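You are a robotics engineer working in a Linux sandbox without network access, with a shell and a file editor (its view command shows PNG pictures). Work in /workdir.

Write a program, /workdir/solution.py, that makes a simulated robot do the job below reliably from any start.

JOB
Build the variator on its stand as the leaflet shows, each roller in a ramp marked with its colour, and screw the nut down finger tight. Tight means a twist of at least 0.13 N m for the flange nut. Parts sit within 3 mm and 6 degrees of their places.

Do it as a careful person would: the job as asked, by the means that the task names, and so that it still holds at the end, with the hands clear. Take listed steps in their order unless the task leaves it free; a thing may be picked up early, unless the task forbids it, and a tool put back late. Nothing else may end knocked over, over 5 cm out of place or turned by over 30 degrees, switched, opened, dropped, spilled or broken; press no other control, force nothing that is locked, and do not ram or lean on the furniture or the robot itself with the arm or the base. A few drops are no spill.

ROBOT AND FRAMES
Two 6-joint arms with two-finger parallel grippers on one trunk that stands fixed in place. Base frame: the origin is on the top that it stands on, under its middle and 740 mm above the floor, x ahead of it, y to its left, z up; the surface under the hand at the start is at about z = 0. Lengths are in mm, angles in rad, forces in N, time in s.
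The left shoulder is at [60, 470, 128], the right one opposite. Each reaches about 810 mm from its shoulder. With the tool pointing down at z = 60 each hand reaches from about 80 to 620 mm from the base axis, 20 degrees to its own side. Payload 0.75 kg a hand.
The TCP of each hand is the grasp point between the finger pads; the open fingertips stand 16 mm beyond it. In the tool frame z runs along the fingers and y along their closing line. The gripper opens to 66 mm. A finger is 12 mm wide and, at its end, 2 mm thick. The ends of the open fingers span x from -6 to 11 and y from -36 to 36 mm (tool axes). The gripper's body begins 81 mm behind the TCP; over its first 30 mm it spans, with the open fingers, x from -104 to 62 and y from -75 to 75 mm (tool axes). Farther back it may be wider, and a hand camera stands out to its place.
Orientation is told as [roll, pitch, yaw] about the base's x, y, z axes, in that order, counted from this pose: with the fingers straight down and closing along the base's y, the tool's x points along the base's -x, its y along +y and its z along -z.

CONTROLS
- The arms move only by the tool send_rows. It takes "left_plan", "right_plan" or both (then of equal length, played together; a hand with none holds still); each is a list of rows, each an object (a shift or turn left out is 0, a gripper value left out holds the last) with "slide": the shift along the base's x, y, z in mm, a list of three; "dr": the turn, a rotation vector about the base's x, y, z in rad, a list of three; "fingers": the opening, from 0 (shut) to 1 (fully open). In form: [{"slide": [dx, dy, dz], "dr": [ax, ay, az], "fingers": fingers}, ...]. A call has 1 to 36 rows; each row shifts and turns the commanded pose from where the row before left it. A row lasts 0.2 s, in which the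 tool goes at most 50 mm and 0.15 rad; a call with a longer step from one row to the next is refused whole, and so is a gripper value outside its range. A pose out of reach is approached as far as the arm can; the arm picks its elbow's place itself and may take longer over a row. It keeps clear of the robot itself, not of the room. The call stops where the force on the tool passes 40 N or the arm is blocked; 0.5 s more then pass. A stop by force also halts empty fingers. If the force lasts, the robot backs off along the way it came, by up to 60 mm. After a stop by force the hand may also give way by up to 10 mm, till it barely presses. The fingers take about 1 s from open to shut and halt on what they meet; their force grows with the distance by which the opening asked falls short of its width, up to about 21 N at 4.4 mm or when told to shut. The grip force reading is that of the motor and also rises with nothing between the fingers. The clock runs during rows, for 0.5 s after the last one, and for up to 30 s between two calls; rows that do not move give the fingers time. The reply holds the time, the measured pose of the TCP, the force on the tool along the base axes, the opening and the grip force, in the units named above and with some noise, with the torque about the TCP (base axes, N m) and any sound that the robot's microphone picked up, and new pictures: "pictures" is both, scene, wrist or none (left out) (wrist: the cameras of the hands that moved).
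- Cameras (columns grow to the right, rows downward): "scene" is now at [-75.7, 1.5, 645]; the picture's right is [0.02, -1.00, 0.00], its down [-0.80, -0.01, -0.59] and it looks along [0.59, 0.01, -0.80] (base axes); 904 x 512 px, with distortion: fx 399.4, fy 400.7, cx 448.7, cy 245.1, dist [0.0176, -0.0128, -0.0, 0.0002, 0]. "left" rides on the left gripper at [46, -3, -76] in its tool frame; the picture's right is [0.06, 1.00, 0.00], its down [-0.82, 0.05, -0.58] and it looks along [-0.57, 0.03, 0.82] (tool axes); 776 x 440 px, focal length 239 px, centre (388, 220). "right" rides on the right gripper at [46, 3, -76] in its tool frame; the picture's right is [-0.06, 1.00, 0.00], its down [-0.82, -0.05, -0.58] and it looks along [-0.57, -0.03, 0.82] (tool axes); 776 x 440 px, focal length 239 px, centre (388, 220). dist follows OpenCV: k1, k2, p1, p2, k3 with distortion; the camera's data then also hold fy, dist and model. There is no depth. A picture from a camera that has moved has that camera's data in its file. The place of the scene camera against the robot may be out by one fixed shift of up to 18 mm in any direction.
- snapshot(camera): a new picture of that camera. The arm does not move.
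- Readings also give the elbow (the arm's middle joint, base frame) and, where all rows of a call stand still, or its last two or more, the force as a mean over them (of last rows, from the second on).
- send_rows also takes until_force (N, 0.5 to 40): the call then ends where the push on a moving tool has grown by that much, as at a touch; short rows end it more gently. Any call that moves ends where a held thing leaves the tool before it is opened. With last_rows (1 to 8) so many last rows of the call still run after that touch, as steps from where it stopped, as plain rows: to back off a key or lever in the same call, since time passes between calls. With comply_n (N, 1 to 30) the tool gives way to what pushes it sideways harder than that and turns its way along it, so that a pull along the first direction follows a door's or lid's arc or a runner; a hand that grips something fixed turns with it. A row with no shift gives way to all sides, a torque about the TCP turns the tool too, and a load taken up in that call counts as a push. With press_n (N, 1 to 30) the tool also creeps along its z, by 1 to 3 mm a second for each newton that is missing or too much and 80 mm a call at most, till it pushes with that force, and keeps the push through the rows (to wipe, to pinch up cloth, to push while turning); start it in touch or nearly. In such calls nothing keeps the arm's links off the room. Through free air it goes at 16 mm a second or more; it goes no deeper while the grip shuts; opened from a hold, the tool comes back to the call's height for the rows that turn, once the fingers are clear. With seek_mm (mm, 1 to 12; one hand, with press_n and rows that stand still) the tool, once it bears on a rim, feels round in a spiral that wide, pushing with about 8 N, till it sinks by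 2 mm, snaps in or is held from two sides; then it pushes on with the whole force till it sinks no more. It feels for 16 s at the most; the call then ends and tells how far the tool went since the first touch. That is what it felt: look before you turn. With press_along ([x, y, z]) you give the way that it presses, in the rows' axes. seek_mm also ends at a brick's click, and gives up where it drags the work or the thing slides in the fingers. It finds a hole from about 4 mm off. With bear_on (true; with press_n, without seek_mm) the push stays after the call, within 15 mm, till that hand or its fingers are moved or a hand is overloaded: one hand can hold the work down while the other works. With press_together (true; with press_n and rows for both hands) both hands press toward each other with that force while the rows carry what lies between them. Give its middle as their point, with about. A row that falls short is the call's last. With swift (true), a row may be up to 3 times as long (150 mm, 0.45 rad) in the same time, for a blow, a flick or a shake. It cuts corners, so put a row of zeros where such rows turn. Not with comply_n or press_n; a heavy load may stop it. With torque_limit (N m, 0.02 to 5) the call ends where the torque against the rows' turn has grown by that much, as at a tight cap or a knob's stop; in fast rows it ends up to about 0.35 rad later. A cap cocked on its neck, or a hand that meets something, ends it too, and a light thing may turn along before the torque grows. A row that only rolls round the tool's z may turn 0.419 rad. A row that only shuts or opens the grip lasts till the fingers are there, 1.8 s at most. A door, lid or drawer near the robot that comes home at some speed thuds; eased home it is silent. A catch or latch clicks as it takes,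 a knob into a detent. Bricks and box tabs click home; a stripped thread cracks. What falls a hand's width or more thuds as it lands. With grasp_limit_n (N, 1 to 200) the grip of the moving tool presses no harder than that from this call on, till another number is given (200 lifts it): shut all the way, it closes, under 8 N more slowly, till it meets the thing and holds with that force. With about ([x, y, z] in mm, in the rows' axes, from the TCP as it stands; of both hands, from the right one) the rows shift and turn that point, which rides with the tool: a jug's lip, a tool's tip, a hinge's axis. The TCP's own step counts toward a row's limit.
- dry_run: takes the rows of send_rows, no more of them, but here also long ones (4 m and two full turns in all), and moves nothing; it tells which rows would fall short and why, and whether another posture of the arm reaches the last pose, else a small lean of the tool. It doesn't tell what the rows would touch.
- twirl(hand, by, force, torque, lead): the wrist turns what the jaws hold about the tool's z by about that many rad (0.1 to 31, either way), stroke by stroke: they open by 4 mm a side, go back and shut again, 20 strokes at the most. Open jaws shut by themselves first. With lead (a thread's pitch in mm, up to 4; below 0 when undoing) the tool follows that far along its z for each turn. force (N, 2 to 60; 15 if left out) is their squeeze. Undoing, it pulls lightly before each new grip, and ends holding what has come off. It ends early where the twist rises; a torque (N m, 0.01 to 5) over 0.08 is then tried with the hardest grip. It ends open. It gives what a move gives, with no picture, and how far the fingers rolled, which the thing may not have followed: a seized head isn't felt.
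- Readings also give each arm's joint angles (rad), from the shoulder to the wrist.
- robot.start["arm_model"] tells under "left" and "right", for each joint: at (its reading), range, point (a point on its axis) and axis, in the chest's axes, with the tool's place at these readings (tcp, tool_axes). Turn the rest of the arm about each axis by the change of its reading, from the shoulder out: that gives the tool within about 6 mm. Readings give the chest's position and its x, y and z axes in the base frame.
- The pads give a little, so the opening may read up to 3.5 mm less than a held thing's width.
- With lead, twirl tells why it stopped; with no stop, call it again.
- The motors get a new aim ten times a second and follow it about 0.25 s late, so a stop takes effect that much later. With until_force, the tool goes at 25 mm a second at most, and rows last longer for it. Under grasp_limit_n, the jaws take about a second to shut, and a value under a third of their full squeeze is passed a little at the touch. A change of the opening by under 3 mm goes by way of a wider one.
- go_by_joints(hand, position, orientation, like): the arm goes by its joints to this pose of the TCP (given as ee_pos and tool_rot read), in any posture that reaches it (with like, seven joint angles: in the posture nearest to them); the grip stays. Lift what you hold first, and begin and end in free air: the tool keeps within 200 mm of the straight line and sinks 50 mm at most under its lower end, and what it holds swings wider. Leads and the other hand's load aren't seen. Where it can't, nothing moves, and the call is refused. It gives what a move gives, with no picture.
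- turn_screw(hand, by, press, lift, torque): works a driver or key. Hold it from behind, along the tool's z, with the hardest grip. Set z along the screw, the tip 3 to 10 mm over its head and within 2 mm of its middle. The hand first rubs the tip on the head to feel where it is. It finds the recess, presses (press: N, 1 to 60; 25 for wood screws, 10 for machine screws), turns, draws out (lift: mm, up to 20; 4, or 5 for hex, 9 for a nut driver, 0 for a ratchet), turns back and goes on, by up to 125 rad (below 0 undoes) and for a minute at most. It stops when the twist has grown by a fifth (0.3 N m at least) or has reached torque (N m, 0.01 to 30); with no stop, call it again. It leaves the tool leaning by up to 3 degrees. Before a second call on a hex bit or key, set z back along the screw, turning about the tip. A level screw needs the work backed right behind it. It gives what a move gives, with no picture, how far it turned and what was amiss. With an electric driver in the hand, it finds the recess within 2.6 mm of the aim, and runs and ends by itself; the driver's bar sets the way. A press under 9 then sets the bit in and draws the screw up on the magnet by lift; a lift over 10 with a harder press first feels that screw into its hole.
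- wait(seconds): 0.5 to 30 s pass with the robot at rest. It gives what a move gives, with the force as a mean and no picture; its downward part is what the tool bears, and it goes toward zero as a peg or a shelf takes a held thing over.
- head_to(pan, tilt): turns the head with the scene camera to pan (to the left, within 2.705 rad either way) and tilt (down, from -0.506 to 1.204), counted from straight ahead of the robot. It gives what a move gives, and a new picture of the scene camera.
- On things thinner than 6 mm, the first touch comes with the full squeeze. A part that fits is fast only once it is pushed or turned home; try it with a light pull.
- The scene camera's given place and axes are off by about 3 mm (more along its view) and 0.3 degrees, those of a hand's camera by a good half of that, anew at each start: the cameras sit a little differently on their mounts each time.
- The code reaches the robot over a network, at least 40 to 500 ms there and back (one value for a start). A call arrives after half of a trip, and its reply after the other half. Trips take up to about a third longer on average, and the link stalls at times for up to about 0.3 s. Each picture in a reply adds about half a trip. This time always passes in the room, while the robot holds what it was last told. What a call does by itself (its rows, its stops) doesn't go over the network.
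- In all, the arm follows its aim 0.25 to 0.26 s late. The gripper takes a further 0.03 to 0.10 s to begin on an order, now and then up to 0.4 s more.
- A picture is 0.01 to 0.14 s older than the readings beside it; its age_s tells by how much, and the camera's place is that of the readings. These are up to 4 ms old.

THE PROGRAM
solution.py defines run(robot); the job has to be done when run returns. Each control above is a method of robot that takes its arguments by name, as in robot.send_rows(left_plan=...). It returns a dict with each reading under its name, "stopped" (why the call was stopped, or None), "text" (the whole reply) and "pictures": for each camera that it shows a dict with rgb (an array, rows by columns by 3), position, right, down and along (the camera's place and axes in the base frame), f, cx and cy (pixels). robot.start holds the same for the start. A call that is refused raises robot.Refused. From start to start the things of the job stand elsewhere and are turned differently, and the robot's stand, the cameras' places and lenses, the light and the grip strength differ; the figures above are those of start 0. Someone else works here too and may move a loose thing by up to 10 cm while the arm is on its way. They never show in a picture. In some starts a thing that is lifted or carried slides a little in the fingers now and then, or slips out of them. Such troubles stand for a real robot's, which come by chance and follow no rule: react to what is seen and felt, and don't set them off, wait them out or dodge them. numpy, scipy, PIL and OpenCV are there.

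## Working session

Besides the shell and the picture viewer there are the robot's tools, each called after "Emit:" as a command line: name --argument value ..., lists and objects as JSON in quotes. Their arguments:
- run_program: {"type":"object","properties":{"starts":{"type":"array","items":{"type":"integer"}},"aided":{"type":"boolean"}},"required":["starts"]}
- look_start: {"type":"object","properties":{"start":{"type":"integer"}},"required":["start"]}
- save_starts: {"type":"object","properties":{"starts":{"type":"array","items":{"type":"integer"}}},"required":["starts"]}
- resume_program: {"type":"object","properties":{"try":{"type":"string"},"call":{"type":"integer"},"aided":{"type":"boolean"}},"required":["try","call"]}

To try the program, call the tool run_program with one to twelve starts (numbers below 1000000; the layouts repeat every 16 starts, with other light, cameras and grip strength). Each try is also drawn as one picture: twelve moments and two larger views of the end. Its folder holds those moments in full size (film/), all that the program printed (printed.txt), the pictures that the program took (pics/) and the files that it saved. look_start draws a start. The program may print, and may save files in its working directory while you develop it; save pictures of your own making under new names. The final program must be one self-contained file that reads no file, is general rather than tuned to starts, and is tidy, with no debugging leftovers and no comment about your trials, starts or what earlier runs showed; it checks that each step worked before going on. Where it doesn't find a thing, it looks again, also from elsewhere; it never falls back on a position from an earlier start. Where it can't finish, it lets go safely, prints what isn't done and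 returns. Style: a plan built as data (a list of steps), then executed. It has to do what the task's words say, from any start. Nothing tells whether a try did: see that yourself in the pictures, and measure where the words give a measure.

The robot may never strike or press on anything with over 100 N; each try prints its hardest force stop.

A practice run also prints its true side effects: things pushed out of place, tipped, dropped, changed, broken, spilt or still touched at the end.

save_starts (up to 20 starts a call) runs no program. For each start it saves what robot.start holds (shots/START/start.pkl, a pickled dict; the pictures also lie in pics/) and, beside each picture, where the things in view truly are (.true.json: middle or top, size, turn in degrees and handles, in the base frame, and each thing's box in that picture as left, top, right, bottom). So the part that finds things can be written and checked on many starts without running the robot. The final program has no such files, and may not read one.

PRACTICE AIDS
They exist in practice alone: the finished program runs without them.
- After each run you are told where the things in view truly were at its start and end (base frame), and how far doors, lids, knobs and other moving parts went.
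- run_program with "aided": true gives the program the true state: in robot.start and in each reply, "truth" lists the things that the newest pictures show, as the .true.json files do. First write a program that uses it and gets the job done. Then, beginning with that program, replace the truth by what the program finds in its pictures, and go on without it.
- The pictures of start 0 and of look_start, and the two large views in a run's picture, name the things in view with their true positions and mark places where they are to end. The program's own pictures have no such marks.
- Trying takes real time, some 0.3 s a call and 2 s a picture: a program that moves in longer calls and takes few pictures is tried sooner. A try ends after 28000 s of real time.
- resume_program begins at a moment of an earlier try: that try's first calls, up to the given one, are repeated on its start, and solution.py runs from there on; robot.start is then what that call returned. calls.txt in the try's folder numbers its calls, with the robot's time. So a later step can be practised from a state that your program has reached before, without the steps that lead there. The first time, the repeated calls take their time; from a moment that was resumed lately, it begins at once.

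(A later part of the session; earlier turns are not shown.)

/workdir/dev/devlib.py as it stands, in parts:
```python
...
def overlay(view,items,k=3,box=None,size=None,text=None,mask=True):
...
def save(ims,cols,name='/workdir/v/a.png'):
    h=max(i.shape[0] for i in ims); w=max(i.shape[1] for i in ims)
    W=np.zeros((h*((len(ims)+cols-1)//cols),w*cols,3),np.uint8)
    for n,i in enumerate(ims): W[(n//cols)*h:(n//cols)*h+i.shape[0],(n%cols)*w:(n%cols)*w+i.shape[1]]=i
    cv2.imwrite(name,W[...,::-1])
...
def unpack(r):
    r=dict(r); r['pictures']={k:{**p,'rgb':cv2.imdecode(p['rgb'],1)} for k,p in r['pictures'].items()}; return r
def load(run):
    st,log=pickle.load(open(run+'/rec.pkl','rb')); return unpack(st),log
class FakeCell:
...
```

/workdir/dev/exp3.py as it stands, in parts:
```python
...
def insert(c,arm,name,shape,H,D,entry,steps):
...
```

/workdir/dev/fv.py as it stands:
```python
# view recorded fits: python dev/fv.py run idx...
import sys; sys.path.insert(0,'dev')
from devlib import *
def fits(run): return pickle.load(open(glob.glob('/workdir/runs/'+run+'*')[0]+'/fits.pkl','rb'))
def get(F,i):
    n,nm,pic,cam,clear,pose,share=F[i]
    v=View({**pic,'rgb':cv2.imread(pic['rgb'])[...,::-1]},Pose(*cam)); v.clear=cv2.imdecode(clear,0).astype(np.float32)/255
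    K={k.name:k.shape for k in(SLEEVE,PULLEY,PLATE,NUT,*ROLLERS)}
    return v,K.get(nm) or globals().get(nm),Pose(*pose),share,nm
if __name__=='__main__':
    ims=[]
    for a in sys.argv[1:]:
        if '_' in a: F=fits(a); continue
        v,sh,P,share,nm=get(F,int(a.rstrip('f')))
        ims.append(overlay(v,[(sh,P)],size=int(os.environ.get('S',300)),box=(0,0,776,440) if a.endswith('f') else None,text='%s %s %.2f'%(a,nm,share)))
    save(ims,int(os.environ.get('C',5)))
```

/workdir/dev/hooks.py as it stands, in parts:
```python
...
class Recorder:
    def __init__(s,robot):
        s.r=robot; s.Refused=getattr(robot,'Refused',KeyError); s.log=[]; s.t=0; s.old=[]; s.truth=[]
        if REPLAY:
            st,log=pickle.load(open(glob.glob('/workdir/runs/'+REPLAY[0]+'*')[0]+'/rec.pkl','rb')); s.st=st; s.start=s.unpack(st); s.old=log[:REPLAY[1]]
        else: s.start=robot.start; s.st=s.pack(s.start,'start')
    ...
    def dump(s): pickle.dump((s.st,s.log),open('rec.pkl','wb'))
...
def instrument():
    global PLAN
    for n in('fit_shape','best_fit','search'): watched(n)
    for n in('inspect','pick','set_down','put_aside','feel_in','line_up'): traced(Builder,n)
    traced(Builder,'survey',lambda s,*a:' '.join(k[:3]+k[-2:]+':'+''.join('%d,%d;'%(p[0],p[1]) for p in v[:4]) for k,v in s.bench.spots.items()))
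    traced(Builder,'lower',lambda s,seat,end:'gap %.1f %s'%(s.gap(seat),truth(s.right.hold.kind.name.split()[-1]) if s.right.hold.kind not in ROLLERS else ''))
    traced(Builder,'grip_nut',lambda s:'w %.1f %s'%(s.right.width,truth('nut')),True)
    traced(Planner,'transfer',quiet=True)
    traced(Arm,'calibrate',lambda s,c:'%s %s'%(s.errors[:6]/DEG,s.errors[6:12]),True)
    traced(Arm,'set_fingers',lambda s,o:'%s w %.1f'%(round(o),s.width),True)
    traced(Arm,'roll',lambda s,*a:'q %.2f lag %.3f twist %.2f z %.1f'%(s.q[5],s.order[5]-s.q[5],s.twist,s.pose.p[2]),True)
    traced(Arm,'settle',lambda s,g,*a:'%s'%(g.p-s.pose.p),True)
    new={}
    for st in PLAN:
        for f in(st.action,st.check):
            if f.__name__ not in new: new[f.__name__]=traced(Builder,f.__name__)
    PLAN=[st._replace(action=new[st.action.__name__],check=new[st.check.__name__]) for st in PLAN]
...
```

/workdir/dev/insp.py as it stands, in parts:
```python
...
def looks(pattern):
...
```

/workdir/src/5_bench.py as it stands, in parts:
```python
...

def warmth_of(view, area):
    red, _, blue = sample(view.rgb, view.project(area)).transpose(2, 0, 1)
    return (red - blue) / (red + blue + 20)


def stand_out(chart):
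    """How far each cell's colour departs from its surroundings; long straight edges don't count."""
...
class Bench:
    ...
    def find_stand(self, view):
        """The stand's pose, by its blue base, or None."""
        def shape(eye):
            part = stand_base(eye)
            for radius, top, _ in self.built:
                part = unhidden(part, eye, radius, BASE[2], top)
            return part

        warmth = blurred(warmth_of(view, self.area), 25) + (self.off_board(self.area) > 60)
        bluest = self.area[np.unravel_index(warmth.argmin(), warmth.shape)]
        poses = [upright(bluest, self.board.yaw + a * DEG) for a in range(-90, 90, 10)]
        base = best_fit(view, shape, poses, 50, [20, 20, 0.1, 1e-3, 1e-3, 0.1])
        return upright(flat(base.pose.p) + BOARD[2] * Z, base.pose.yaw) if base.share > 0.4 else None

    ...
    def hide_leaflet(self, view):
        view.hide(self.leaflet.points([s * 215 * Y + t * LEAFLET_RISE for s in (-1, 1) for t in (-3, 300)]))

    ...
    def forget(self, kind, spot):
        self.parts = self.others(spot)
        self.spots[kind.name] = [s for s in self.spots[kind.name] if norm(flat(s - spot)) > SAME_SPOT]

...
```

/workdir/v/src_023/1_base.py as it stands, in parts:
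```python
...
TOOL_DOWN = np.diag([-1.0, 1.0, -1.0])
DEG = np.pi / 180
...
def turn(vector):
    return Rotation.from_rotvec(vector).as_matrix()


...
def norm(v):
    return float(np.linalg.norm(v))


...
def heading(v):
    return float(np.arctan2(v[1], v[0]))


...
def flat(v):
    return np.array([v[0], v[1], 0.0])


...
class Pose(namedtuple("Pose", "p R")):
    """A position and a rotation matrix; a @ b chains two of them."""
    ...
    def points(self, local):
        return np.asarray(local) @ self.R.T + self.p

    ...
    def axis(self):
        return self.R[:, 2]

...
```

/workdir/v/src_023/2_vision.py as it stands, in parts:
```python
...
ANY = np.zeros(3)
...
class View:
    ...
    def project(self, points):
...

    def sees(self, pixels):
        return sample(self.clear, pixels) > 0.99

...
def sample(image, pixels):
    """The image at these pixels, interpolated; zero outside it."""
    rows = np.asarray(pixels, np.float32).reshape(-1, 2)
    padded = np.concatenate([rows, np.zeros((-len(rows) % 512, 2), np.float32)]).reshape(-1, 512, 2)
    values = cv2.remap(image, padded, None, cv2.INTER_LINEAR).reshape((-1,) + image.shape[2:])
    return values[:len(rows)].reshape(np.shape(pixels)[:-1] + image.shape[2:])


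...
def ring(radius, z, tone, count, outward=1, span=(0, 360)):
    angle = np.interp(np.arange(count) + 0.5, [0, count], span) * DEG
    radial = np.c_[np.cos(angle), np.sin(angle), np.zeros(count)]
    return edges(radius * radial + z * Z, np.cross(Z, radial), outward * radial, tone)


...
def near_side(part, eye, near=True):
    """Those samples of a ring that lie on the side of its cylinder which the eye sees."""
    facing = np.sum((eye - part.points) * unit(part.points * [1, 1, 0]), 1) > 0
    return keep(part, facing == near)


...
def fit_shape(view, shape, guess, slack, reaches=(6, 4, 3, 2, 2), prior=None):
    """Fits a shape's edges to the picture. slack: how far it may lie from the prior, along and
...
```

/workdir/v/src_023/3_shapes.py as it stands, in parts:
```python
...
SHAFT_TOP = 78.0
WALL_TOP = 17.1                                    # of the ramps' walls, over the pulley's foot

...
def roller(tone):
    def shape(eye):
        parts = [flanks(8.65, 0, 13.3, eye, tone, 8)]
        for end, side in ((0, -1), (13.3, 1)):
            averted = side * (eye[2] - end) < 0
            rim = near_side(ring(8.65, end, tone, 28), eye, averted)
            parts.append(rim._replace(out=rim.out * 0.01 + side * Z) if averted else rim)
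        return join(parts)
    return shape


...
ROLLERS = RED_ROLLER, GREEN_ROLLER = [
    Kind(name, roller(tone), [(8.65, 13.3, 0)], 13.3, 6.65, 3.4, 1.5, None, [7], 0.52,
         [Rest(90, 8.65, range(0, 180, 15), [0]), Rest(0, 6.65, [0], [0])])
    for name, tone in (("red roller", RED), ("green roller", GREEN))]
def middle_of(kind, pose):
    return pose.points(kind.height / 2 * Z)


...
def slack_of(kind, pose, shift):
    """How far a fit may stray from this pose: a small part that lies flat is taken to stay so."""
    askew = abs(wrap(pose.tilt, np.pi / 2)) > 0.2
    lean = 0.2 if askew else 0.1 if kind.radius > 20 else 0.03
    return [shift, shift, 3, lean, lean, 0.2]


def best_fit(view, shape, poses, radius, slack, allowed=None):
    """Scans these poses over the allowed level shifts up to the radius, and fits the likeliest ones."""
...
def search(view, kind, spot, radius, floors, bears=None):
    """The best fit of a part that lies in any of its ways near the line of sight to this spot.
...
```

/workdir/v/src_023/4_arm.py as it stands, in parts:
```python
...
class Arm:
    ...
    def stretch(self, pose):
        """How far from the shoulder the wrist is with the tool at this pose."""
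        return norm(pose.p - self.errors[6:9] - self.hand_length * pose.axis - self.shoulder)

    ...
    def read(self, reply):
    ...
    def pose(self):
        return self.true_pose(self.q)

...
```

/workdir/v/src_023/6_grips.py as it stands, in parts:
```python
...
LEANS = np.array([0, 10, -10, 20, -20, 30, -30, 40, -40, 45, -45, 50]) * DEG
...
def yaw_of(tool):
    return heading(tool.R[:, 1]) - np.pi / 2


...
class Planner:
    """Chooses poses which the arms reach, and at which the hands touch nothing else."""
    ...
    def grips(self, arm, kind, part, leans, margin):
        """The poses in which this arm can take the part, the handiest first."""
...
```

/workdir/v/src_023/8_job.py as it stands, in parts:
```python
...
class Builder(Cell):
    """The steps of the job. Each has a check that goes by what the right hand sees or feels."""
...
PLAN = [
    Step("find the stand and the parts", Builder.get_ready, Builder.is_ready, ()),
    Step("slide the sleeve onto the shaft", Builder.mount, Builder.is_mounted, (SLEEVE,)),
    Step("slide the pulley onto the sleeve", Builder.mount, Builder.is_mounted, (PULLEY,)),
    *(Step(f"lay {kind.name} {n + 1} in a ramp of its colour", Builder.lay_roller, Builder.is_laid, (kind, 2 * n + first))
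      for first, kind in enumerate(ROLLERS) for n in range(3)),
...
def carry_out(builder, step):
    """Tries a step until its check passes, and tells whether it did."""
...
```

```bash
cd /workdir; cat > dev/rp.py <<'EOF'
# offline replay: b=replay('023_start43',11) runs the current code on the recorded replies, and stops at the first call after them
import sys,time; sys.path.insert(0,'/workdir/dev')
from devlib import *
import devlib
class Done(BaseException): pass
class Tape:
    Refused=KeyError
    def __init__(s,run,n):
        st,log=pickle.load(open(glob.glob('/workdir/runs/'+run+'*')[0]+'/rec.pkl','rb')); s.start=s.unpack(st); s.log=log; s.n=n; s.i=0
    def unpack(s,r):
        r=dict(r); r['pictures']={k:{**p,'rgb':cv2.imread(p['rgb'])[...,::-1].copy()} for k,p in r['pictures'].items()}; return r
    def __getattr__(s,name):
        def f(**a):
            if s.i>=s.n or s.log[s.i][0]!=name: raise Done((s.i,name))
            s.i+=1; return s.unpack(s.log[s.i-1][2])
        return f
def replay(run,n):
    b=Builder(Tape(run,n))
    try:
        for st in PLAN: carry_out(b,st)
    except Done as e: print('stopped at',e)
    return b
EOF
cat > /tmp/t.py <<'EOF'
from rp import *
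keep_={}
f=Planner.transfer
def g(self,arm,kind,part):
    keep_['a']=(self,arm,kind,part); raise Done('transfer')
Planner.transfer=g
b=replay('023_start43',12)
pl,arm,kind,part=keep_['a']
spot=middle_of(kind,part); b.bench.forget(kind,spot)
print(b.bench.parts)
places=b.bench.places(kind,spot,b.right.shoulder); print(np.array(places))
for m in (8,1):
    gs=list(islice(pl.grips(arm,kind,part,LEANS,m),12)); print(m,len(gs),[(round(180-t.tilt/DEG),round(yaw_of(t)/DEG)) for t in gs])
for p in places: print(p.round(),arm.stretch(Pose(p+40*Z,TOOL_DOWN)).__round__(),b.right.stretch(Pose(p+40*Z,TOOL_DOWN)).__round__())
EOF
cd dev && cp /tmp/t.py t_.py && python t_.py
```

```text
stopped at transfer
[Post(p=array([157.  , -20.1 ,  14.07]), radius=57, top=np.float64(28.768260804513886), bore=0), Post(p=array([ 421.42, -143.73,   20.21]), radius=51, top=np.float64(31.03611009433713), bore=0), Post(p=array([ 302.12, -188.12,   18.65]), radius=11, top=np.float64(27.299999999999976), bore=0), Post(p=array([ 247.08, -251.42,   18.65]), radius=11, top=np.float64(27.299999999999976), bore=0), Post(p=array([ 302.5 , -312.39,   18.65]), radius=11, top=np.float64(27.299999999999976), bore=0), Post(p=array([ 249.25, -314.53,   18.65]), radius=11, top=np.float64(27.299999999999976), bore=0), Post(p=array([ 248.86, -188.29,   18.65]), radius=11, top=np.float64(27.299999999999976), bore=0), Post(p=array([ 304.28, -251.24,   18.65]), radius=11, top=np.float64(27.299999999999976), bore=0), Post(p=array([404.33,   3.54,  15.8 ]), radius=20, top=np.float64(48.0), bore=0)]
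[[ 143.27 -149.25    0.  ]
 [ 103.22 -133.37    0.  ]
 [ 143.36 -181.25    0.  ]
 [ 111.31 -165.35    0.  ]
 [ 143.46 -213.25    0.  ]
 [ 111.41 -197.35    0.  ]
 [ 407.63 -268.44   10.  ]
 [ 407.73 -300.44   10.  ]
 [ 167.17 -117.17    0.  ]
 [ 135.17 -117.27    0.  ]
 [ 103.12 -101.37    0.  ]
 [ 383.02  -68.51   10.  ]
 [ 375.51 -228.53   10.  ]
 [ 407.53 -236.44   10.  ]
 [ 175.27 -149.15    0.  ]
 [ 439.53 -236.34   10.  ]
 [ 391.83 -332.48   10.  ]
 [ 423.83 -332.39   10.  ]
 [ 175.36 -181.15    0.  ]
 [ 439.63 -268.34   10.  ]
 [ 375.66 -276.53   10.  ]
 [ 360.2  -452.58    0.  ]
 [ 392.2  -452.48    0.  ]
 [ 328.2  -452.68    0.  ]
 [ 424.2  -452.39    0.  ]
 [ 456.2  -452.29    0.  ]
 [ 175.46 -213.15    0.  ]
 [ 439.73 -300.34   10.  ]
 [ 359.88 -348.58   10.  ]
 [ 447.9  -356.31   10.  ]
 [ 360.1  -420.58    0.  ]
 [ 392.1  -420.48    0.  ]
 [ 328.1  -420.68    0.  ]
 [ 424.1  -420.39    0.  ]
 [ 456.1  -420.29    0.  ]]
8 12 [(1, -31), (1, -46), (1, -16), (1, -61), (1, -1), (1, -76), (1, 14), (1, -91), (1, 29), (1, -106), (1, 44), (1, -121)]
1 12 [(1, -31), (1, -46), (1, -16), (1, -61), (1, -1), (1, -76), (1, 14), (1, -91), (1, 29), (1, -106), (1, 44), (1, -121)]
[ 143. -149.    0.] 642 340
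[ 103. -133.    0.] 623 348
[ 143. -181.    0.] 674 311
[ 111. -165.    0.] 655 319
[ 143. -213.    0.] 705 283
[ 111. -197.    0.] 687 290
[ 408. -268.   10.] 829 412
[ 408. -300.   10.] 858 398
[ 167. -117.    0.] 614 376
[ 135. -117.    0.] 610 368
[ 103. -101.    0.] 592 378
[383. -69.  10.] 643 520
[ 376. -229.   10.] 780 407
[ 408. -236.   10.] 801 428
[ 175. -149.    0.] 647 349
[ 440. -236.   10.] 815 454
[ 392. -332.   10.] 882 372
[ 424. -332.   10.] 894 401
[ 175. -181.    0.] 678 321
[ 440. -268.   10.] 843 439
[ 376. -277.   10.] 824 382
[ 360. -453.    0.] 982 317
[ 392. -452.    0.] 992 347
[ 328. -453.    0.] 973 287
[ 424. -452.    0.] 1003 377
[ 456. -452.    0.] 1015 408
[ 175. -213.    0.] 709 294
[ 440. -300.   10.] 871 426
[ 360. -349.   10.] 885 339
[ 448. -356.   10.] 925 416
[ 360. -421.    0.] 952 319
[ 392. -420.    0.] 962 349
[ 328. -421.    0.] 943 289
[ 424. -420.    0.] 973 379
[ 456. -420.    0.] 985 410
```

View /workdir/runs/023_start43/rec/3_scene.png

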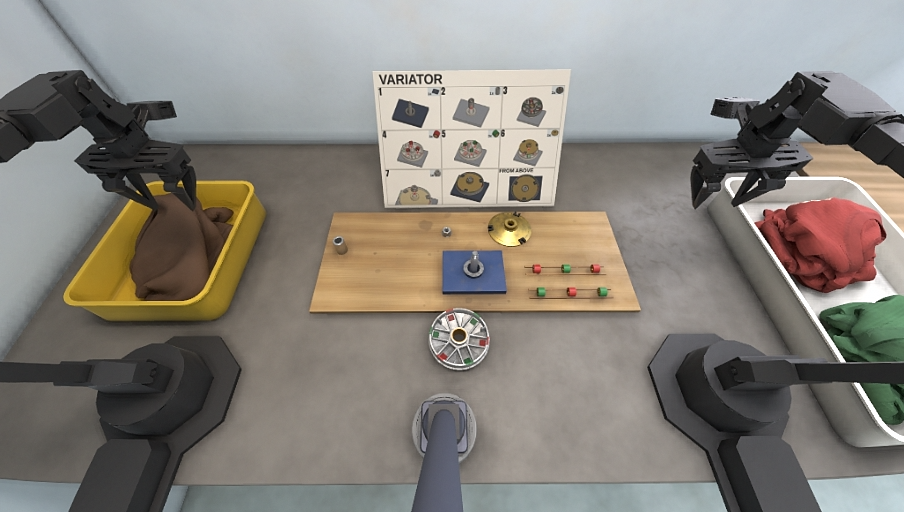

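```bash
cd /workdir; grep -n -E "lay_roller|FAILED|inspect|survey ->|pick" runs/023_start39/out.txt | cut -c1-250 | head -40
```

```text
3:   5   3    survey ->  sleve:168,-172;410,-123;203,-163;290,-227; puley:357,178;321,169; ramte:429,-357;252,-178; flaut:421,-125;173,-175;209,-167;298,-232; reder:247,-264;300,-201;302,-326;316,-203; greer:251,-203;248,-328;306,-265;
16:  22   6    inspect sleeve [ 168.2 -172.1   19. ]
19:  27   7    inspect -> (right [ 156.2 -168.3   11.5]<t89 y-0>) 
21:  27   7    pick right sleeve [ 156.2 -168.3   11.5]<t89 y-0> [ 193.3 -168.5   21.1]<t30 y-0>
32:  61  26    inspect sleeve [ 141.7 -170.5   19. ]
35:  66  27    inspect -> (right [ 141.  -171.6    1.2]<t1 y2>) 
36:  66  27    pick right sleeve [ 141.  -171.6    1.2]<t1 y2> [ 141.6 -168.7   39.7]<t1 y77>
55: 111  54    inspect pulley [357.9 178.7  23.7]
66: 130  59    inspect -> (left [351.7 178.1  11.1]<t1 y13>) 
68: 130  59    pick left pulley [351.7 178.1  11.1]<t1 y13> [354.1 176.1  47.1]<t1 y-47>
79: 158  74    inspect pulley [125.9 -90.5  14. ]
81: 167  76    inspect -> (right [123.6 -90.8   0.2]<t0 y97>) 
82: 167  76    pick right pulley [123.6 -90.8   0.2]<t0 y97> [125.  -87.6  36.2]<t0 y67>
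102: 209 100  lay_roller red roller 0
103: 209 100    inspect red roller [ 247.  -265.    18.6]
105: 212 101    inspect -> (right [ 248.5 -270.7   17.8]<t90 y90>) 
106: 212 101    pick right red roller [ 248.5 -270.7   17.8]<t90 y90> [ 251.9 -264.1   32.8]<t0 y0>
126: 246 123  lay_roller red roller 2
127: 246 123    inspect red roller [ 300.4 -202.    18.6]
130: 251 125    inspect -> (right [ 305.1 -153.1   17.7]<t90 y90>) 
131: 251 125      FAILED no way was found to take the red roller from [ 305. -146.   18.]
132: 251 125    FAILED no way was found to take the red roller from [ 305. -146.   18.]
137: 254 126  lay_roller red roller 2
138: 254 126    inspect red roller [ 302.2 -326.2   18.6]
140: 257 127    inspect -> (right [ 301.8 -333.1   17.9]<t90 y90>) 
141: 257 127    pick right red roller [ 301.8 -333.1   17.9]<t90 y90> [ 305.2 -326.5   32.9]<t0 y-0>
159: 297 152  lay_roller red roller 4
161: 302 154    survey ->  ramte:430,-357;252,-178; flaut:421,-125;255,-126;431,44;248,-167; greer:253,-203;248,-328;304,-265; reder:300,-146;316,-148; puley:
162: 302 154    inspect red roller [ 300.5 -146.7   18.6]
164: 306 155    inspect -> (right [ 305.1 -153.1   17.8]<t90 y90>) 
165: 306 155      FAILED no way was found to take the red roller from [ 305. -146.   18.]
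166: 306 155    FAILED no way was found to take the red roller from [ 305. -146.   18.]
171: 309 156  lay_roller red roller 4
173: 314 158    survey ->  ramte:430,-357;252,-178; flaut:421,-125;255,-126;248,-167; greer:253,-203;248,-328;306,-265; reder:300,-146;316,-148; puley:
174: 314 158    inspect red roller [ 300.5 -146.7   18.6]
176: 318 159    inspect -> (right [ 305.1 -153.    18.3]<t90 y91>) 
177: 318 159      FAILED no way was found to take the red roller from [ 305. -146.   18.]
178: 318 159    FAILED no way was found to take the red roller from [ 305. -146.   18.]
183: 320 160  lay_roller red roller 4
185: 325 162    survey ->  ramte:430,-357;252,-178; flaut:421,-125;255,-126;248,-167;431,44; greer:253,-203;248,-328;306,-265; reder:300,-146;316,-148; puley:
```

```bash
cd /workdir; ls runs/023_start39/rec | grep -E "^(12[3-6]|154|155)_"; python - <<'EOF'
import cv2,numpy as np
a=cv2.imread('runs/023_start39/rec/125_right.png'); b=cv2.imread('runs/023_start39/rec/154_scene.png')
b=cv2.resize(b[180:400,300:688],None,fx=2,fy=2,interpolation=cv2.INTER_CUBIC)
cv2.imwrite('v/a.png',np.vstack([a,b]))
EOF
```

```text
123_right.png
124_right.png
125_right.png
126_right.png
154_scene.png
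155_right.png
```

View /workdir/v/a.png

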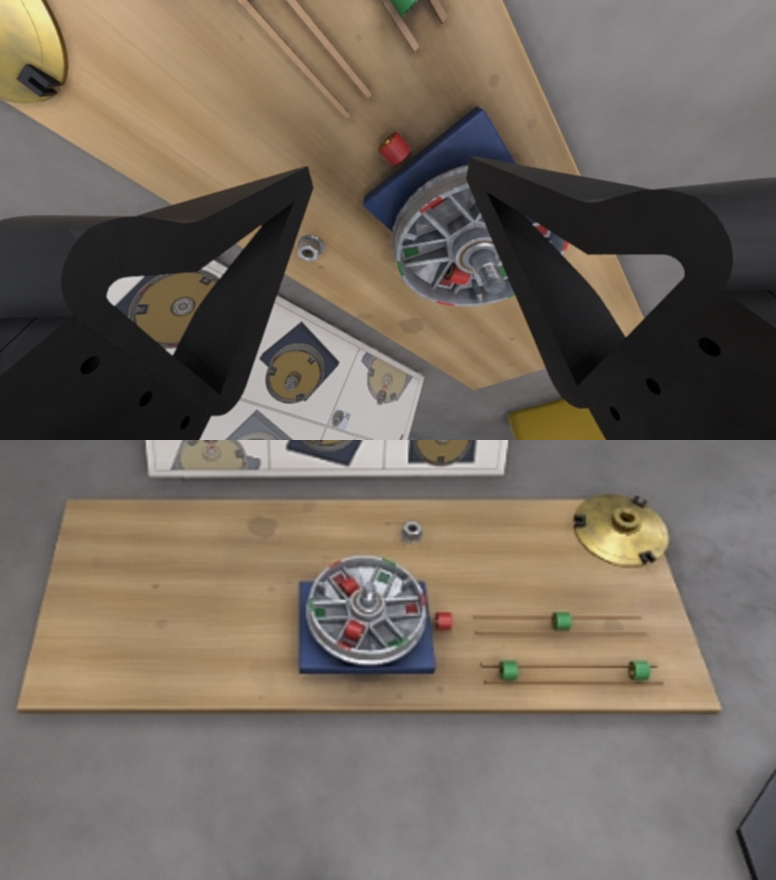

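```bash
cd /workdir; cat dev/insp.py dev/insp2.py; for s in 34 38 63; do grep -B7 "no longer where" runs/023_start$s/out.txt | grep -E "#|FAILED the" | cut -c1-140 | head -6; done; grep -E "nut" runs/023_start41/out.txt | grep "#" | cut -c1-120 | head -14
```

```text
# data set of the recorded close looks
import sys; sys.path.insert(0,'dev')
from fv import *
import re,time
NAME={'sleeve':'steel sleeve','pulley':'variator pulley','ramp plate':'ramp plate','flange nut':'flange nut'}
KINDS={k.name:k for k in(SLEEVE,PULLEY,PLATE,NUT,*ROLLERS)}
def pic(p): return {**p,'rgb':cv2.imread(p['rgb'])[...,::-1].copy()}
def looks(pattern):
    for d in sorted(sum((glob.glob('runs/'+p) for p in pattern),[])):
        try: F=pickle.load(open(d+'/fits.pkl','rb')); st,log=pickle.load(open(d+'/rec.pkl','rb'))
        except Exception: continue
        r=next((r for n,a,r in log if n=='head_to'),None)
        if r is None: continue
        b=Bench(pic(r['pictures']['scene'])); b.spots={k:[] for k in KINDS}
        T={t['name']:np.array(t['centre']) for q in [x[2] for x in log[:12][::-1]] for t in q.get('truth') or []}
        off=flat(b.stand.p-T['variator stand']); cur=None
        for l in open(d+'/out.txt'):
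            m=re.search(r'inspect ([a-z ]+) \[(.*)\]',l)
            if m: cur=(m.group(1),np.array(m.group(2).split(),float)); continue
            m=re.search(r'#(\d+) ([a-z ]+) fit',l)
            if m and cur and m.group(2)==cur[0]:
                i=int(m.group(1)); v,sh,P,share,nm=get(F,i)
                tr=[np.array(t['centre'])+off for t in log[F[i][0]-1][2].get('truth') or [] if t['name']==NAME.get(nm,nm)]
                yield d[5:],i,b,v,KINDS[nm],cur[1],P,share,tr; cur=None
def err(K,P,tr): return min([norm(flat(middle_of(K,P)-t)) for t in tr] or [999])
if __name__=='__main__':
    res={}
    for d,i,b,v,K,spot,P,share,tr in looks(['019_*','022_*']):
        e=err(K,P,tr); res.setdefault((K.name,e<8),[]).append((round(share,2),round(min([norm(flat(spot-t)) for t in tr] or [999]))))
    for k in sorted(res):
        a=np.array(res[k]); print(k,len(a),'share',np.sort(a[:,0])[:8] if k[1] else np.sort(a[:,0])[::-1][:8],'med',np.median(a[:,0]),'off',np.sort(a[:,1])[::-1][:6])
from insp import *
for d,i,b,v,K,spot,P,share,tr in looks(['019_start[1-9]*','022_*']):
    b.hide_leaflet(v); t=time.time(); f=b.search(v,K,spot,48); t=time.time()-t
    e=err(K,f.pose,tr); off=round(min([norm(flat(spot-t)) for t in tr] or [999]))
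    if (e>8 and f.share>.45) or (off<60 and f.share<.72) or (e>8 and off<60): print(d,i,K.name,'old %.2f new %.2f n%d err %.0f off %d t%.1f'%(share,f.share,f.count,e,off,t),f.pose.p)
 354 189      #87 green roller fit[ 304.1 -263.7   19.6]<t89 y3> sh0.73 n44 d [-9.6  0.8  1. ]
 358 191      #88 green roller fit[ 306.2 -263.3   20.6]<t89 y3> sh0.33 n42 d [2.1 0.4 1. ]
 358 191      FAILED the green roller is no longer where it was seen
 358 191    FAILED the green roller is no longer where it was seen
 365 193      #90 green roller fit[ 303.8 -263.3   19.3]<t90 y2> sh0.75 n44 d [-7.  -0.  -0.2]
 369 195      #91 green roller fit[ 305.5 -262.9   20.2]<t89 y1> sh0.24 n42 d [1.7 0.5 0.8]
 288 158      #74 green roller fit[ 232.2 -334.7   18.7]<t90 y4> sh0.77 n44 d [-3.6  1.7  0. ]
 293 160      #75 green roller fit[ 233.1 -335.3   19.8]<t90 y3> sh0.31 n42 d [ 0.9 -0.6  1.1]
 293 160      FAILED the green roller is no longer where it was seen
 293 160    FAILED the green roller is no longer where it was seen
 325 169      #86 green roller fit[ 243.2 -250.8   19.6]<t89 y5> sh0.75 n44 d [-6.6 -0.3  0.9]
 330 171      #87 green roller fit[ 244.9 -251.4   20.4]<t89 y8> sh0.29 n42 d [ 1.6 -0.6  0.9]
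 330 171      FAILED the green roller is no longer where it was seen
 330 171    FAILED the green roller is no longer where it was seen
  40  11      #13 flange nut fit[454.3 122.3   3. ]<t31 y-123> sh0.56 n71 d [  9.9 -11.7 -27.4]
  81  34      #20 flange nut fit[133.1 -37.3   3.7]<t48 y-90> sh0.58 n71 d [  4.7   7.3 -16.3]
 448 260      #116 flange nut fit[395.7 -74.6   8.1]<t0 y-19> sh1.00 n72 d [ 7.7 -2.4 -7.7]
 452 262      #117 nut fit[395.4 -74.5   8.4]<t1 y-25> sh0.97 n70 d [-0.3  0.1  0.3]
 454 264      #118 nut fit[395.6 -74.6   8.7]<t1 y-24> sh0.97 n70 d [ 0.2 -0.1  0.3]
 459 267    #119 nut fit[285.4 -59.1  77. ]<t0 y35> sh0.44 n71 d [-0.6 -0.1  2.2]
 463 269      #121 nut fit[286.8 -57.6  75.3]<t0 y61> sh0.48 n71 d [0.7 0.5 0.6]
 477 276    #123 nut fit[285.7 -57.7  82.8]<t0 y59> sh0.40 n72 d [-0.2  0.8  8.3]
 482 278      #125 nut fit[287.1 -57.7  75.2]<t0 y58> sh0.55 n71 d [0.7 0.2 0.4]
 497 286    #127 nut fit[285.8 -58.1  83. ]<t0 y50> sh0.45 n71 d [-0.7 -0.   8.1]
 502 288      #129 nut fit[286.9 -57.8  75.3]<t0 y58> sh0.50 n70 d [0.7 0.1 0.4]
 523 301    #131 nut fit[286.8 -58.8  82.9]<t0 y52> sh0.42 n71 d [ 0.1 -0.8  8.1]
 528 303      #133 nut fit[286.9 -57.8  74.8]<t0 y50> sh0.50 n70 d [ 0.7  0.1 -0. ]
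 544 312    #135 nut fit[286.5 -58.2  82.7]<t0 y41> sh0.38 n71 d [-0.   0.   7.6]
```

```bash
cd /workdir; C=4 S=300 python dev/fv.py 023_start34 87 88 023_start38 74 023_start63 86 023_start41 119 121 125 118; grep -E "#.* nut fit" runs/023_start34/out.txt | cut -c1-100 | sed -n '5,9p;$p'
```

```text
 473 256      #121 nut fit[ 1.3 -0.4 20.3]<t1 y89> sh0.58 n43 d [ 0.1 -0.4  0. ]
 477 257      #123 nut fit[ 1.5 -0.1 20. ]<t1 y89> sh0.66 n44 d [ 0.3  0.3 -0.3]
 494 265    #125 nut fit[307.9 -64.4  82.3]<t0 y56> sh0.90 n70 d [0.  0.9 7.7]
 501 267      #127 nut fit[308.2 -64.   82.5]<t0 y51> sh0.80 n70 d [0.7 0.6 7.6]
 522 277      #129 nut fit[308.2 -63.5  81.1]<t0 y60> sh0.79 n70 d [0.5 0.6 6.1]
 665 340    #141 nut fit[308.5 -62.4  75.6]<t0 y69> sh0.99 n72 d [-0.1  0.   0.8]
```

View /workdir/v/a.png

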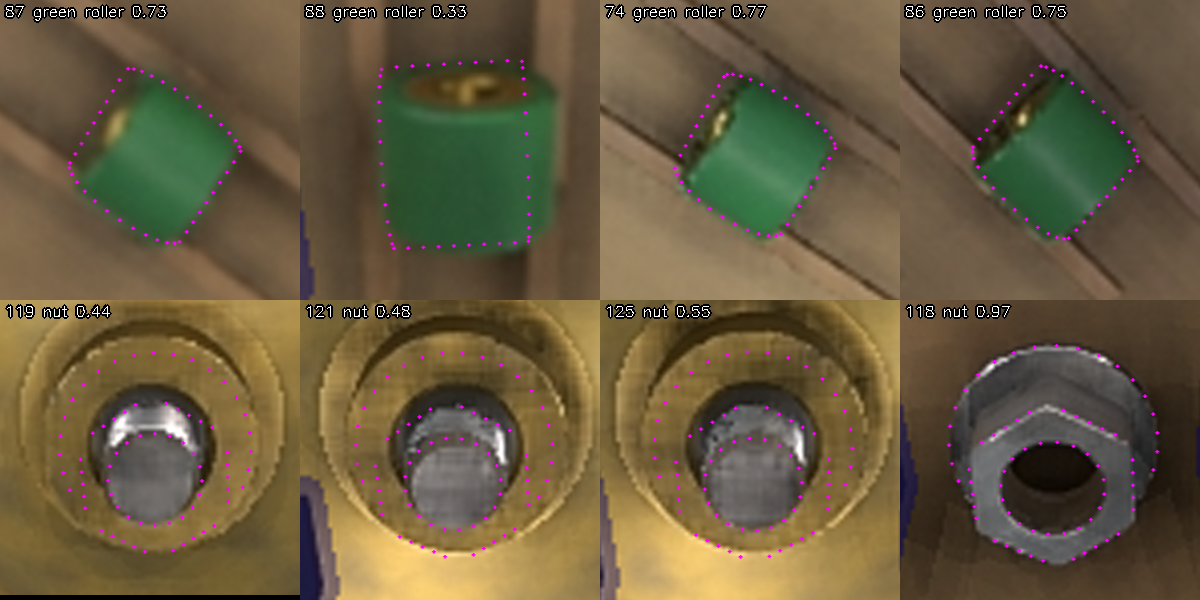

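```bash
cd /workdir; cat > dev/t_.py <<'EOF'
from fv import *
import os; os.chdir('/workdir')
for d in sorted(glob.glob('runs/02[23]_*')+glob.glob('runs/019_*')):
    try: F=pickle.load(open(d+'/fits.pkl','rb'))
    except Exception: continue
    o=[]
    for i,f in enumerate(F):
        if f[1]=='nut' and 60<f[5][0][2]<100 and f[5][0][0]>200:
            v,sh,P,share,nm=get(F,i)
            c=sample(v.rgb,v.project(P.points(ring(10,3,ANY,24).points))); w=(c[:,0]-c[:,2])/(c[:,0]+c[:,2]+20)
            c=sample(v.rgb,v.project(P.points(ring(24,-12,ANY,24).points))); w2=(c[:,0]-c[:,2])/(c[:,0]+c[:,2]+20)
            o.append((share,np.median(w),np.median(w2)))
    if o: o=np.array(o); print(d[5:],len(o),'share',o[:,0].min().round(2),o[:,0].max().round(2),'warm',o[:,1].min().round(2),o[:,1].max().round(2),'plate',o[:,2].min().round(2),o[:,2].max().round(2))
EOF
python dev/t_.py
```

```text
019_start11 9 share 0.77 1.0 warm -0.07 -0.06 plate 0.25 0.26
019_start13 10 share 0.81 0.97 warm 0.0 0.01 plate 0.3 0.34
019_start14 9 share 0.8 1.0 warm 0.05 0.08 plate 0.35 0.38
019_start21 11 share 0.76 0.99 warm 0.04 0.06 plate 0.34 0.38
019_start25 10 share 0.79 1.0 warm -0.03 -0.01 plate 0.27 0.32
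019_start3 9 share 0.79 1.0 warm -0.02 -0.01 plate 0.26 0.31
019_start7 9 share 0.77 1.0 warm -0.03 -0.01 plate 0.28 0.31
022_start32 10 share 0.8 0.99 warm -0.01 0.0 plate 0.3 0.32
022_start33 14 share 0.79 1.0 warm -0.01 0.01 plate 0.29 0.33
022_start36 9 share 0.83 1.0 warm -0.01 0.01 plate 0.27 0.33
022_start38 9 share 0.79 0.99 warm -0.05 -0.04 plate 0.25 0.3
022_start40 13 share 0.77 0.99 warm -0.02 0.0 plate 0.29 0.32
022_start42 9 share 0.77 0.99 warm -0.02 -0.01 plate 0.28 0.32
022_start44 9 share 0.83 0.97 warm 0.01 0.03 plate 0.33 0.34
023_start34 9 share 0.73 0.99 warm -0.02 -0.01 plate 0.29 0.32
023_start35 10 share 0.79 1.0 warm -0.06 -0.05 plate 0.24 0.28
023_start37 9 share 0.8 0.99 warm 0.01 0.03 plate 0.31 0.34
023_start38 9 share 0.81 0.99 warm -0.05 -0.04 plate 0.24 0.3
023_start41 11 share 0.38 0.55 warm 0.24 0.35 plate 0.3 0.34
023_start45 9 share 0.86 1.0 warm -0.04 -0.03 plate 0.26 0.3
023_start46 9 share 0.76 0.99 warm -0.02 -0.02 plate 0.29 0.31
023_start63 9 share 0.83 1.0 warm -0.05 -0.02 plate 0.27 0.31
```

```bash
cd /workdir; python - <<'EOF'
import re
def sub(f,a,b,n=1):
    s=open(f).read(); assert s.count(a)>=1,(f,a); assert n==0 or s.count(a)==n,(f,a,s.count(a)); open(f,'w').write(s.replace(a,b))
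open('/workdir/dev/ed.py','w').write('''def sub(f,a,b,n=1):
    import glob
    f=glob.glob('/workdir/src/%s_*.py'%f)[0]
    s=open(f).read(); assert s.count(a)>=1,(f,a); assert n==0 or s.count(a)==n,(f,a,s.count(a)); open(f,'w').write(s.replace(a,b))
''')
import sys; sys.path.insert(0,'dev')
from ed import sub
sub(2,'''    def sees(self, pixels):''','''    def warmth(self, points):
        """How much redder than blue the picture is at these points."""
        colours = sample(self.rgb, self.project(points))
        return (colours[..., 0] - colours[..., 2]) / (colours[..., 0] + colours[..., 2] + 20)

    def sees(self, pixels):''')
sub(5,'''def warmth_of(view, area):
    red, _, blue = sample(view.rgb, view.project(area)).transpose(2, 0, 1)
    return (red - blue) / (red + blue + 20)


''','')
sub(5,'warmth_of(view, area)','view.warmth(area)')
sub(5,'warmth_of(view, self.area)','view.warmth(self.area)')
sub(3,'''            parts.append(rim._replace(out=rim.out * 0.01 + side * Z) if averted else rim)
''','''            parts.append(rim._replace(out=rim.out * 0.01 + side * Z) if averted else rim)
            if side * (eye[2] - end) > 0.15 * norm(eye[:2]):
                parts.append(near_side(ring(CORE, end, tone, 24, -1), eye))
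''')
sub(3,'''WALL_TOP = 17.1 ''','''CORE = 6.9                                         # the radius of a roller's brass core
WALL_TOP = 17.1 ''')
EOF
cat > dev/t_.py <<'EOF'
from insp import *
import devlib
L=[x for x in looks(['019_start[1-9]*','022_*','023_*']) if x[4] in ROLLERS]
pickle.dump([(d,i,b.board,b.stand,b.leaflet,b.built,K.name,spot,tr) for d,i,b,v,K,spot,P,share,tr in L],open('/tmp/rl.pkl','wb')) if 0 else 0
# core radius
for K in ROLLERS:
  for core in (6.0,6.4,6.8,7.2,7.6,8.0):
    devlib.CORE=core; o=[]
    for d,i,b,v,k,spot,P,share,tr in L:
        if k is K and share>.7 and abs(abs(P.axis[1])-1)<.05:
            o.append(fit_shape(v,K.shape,P,slack_of(K,P,5),(2,2,2)).share)
    print(K.name,core,len(o),np.percentile(o,[5,50]))
EOF
time python dev/t_.py
```

```text
red roller 6.0 72 [0.75 0.83]
red roller 6.4 72 [0.75 0.84]
red roller 6.8 72 [0.73 0.83]
red roller 7.2 72 [0.73 0.82]
red roller 7.6 72 [0.71 0.82]
red roller 8.0 72 [0.69 0.8 ]
green roller 6.0 65 [0.74 0.82]
green roller 6.4 65 [0.75 0.82]
green roller 6.8 65 [0.73 0.82]
green roller 7.2 65 [0.73 0.82]
green roller 7.6 65 [0.72 0.82]
green roller 8.0 65 [0.7  0.82]
real	0m43.860s
user	0m40.273s
sys	0m3.073s
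```

```bash
cd /workdir; sed -i 's/^CORE = 6.9 /CORE = 6.5 /' src/3_shapes.py; cat > dev/t_.py <<'EOF'
from insp import *
import devlib
L=[x for x in looks(['019_start[1-9]*','022_*','023_*']) if x[4] in ROLLERS]
o=[];ims=[]
for d,i,b,v,K,spot,P,share,tr in L:
    if min([norm(flat(spot-t)) for t in tr] or [999])>50: continue
    b.hide_leaflet(v); f=b.search(v,K,spot,48); h=heading(f.pose.axis)/DEG
    bad=abs(abs(f.pose.axis[1])-1)>.05
    # the best crosswise fit
    m=middle_of(K,f.pose); R=turn(np.pi/2*Z)@f.pose.R; c=best_fit(v,K.shape,[Pose(m-R[:,2]*6.65,R)],5,slack_of(K,f.pose,8))
    R=np.eye(3); u=best_fit(v,K.shape,[Pose(m-R[:,2]*6.65,R)],8,slack_of(K,f.pose,8))
    o.append((f.share,c.share,u.share))
    if bad or f.share<c.share+.08: print(d,i,K.name,'%.2f cross %.2f up %.2f h %.0f'%(f.share,c.share,u.share,h)); ims.append(overlay(v,[(K.shape,f.pose),(K.shape,c.pose)],size=200))
o=np.array(o); print(len(o),np.percentile(o,[0,5,50,95,100],axis=0))
if ims: save(ims[:18],6)
EOF
time python dev/t_.py
```

```text
019_start21 77 green roller 0.98 cross 0.48 up 0.31 h 168
019_start7 89 green roller 0.78 cross 0.73 up 0.33 h 90
022_start34 102 green roller 1.00 cross 0.50 up 0.33 h 132
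022_start34 126 green roller 0.98 cross 0.46 up 0.31 h 132
022_start34 151 green roller 0.98 cross 0.52 up 0.33 h 133
023_start34 90 green roller 0.70 cross 0.64 up 0.35 h 90
153 [[0.7  0.41 0.24]
 [0.73 0.44 0.29]
 [0.82 0.53 0.35]
 [0.96 0.66 0.42]
 [1.   0.73 0.44]]
real	1m27.848s
user	1m26.041s
sys	0m5.999s
```

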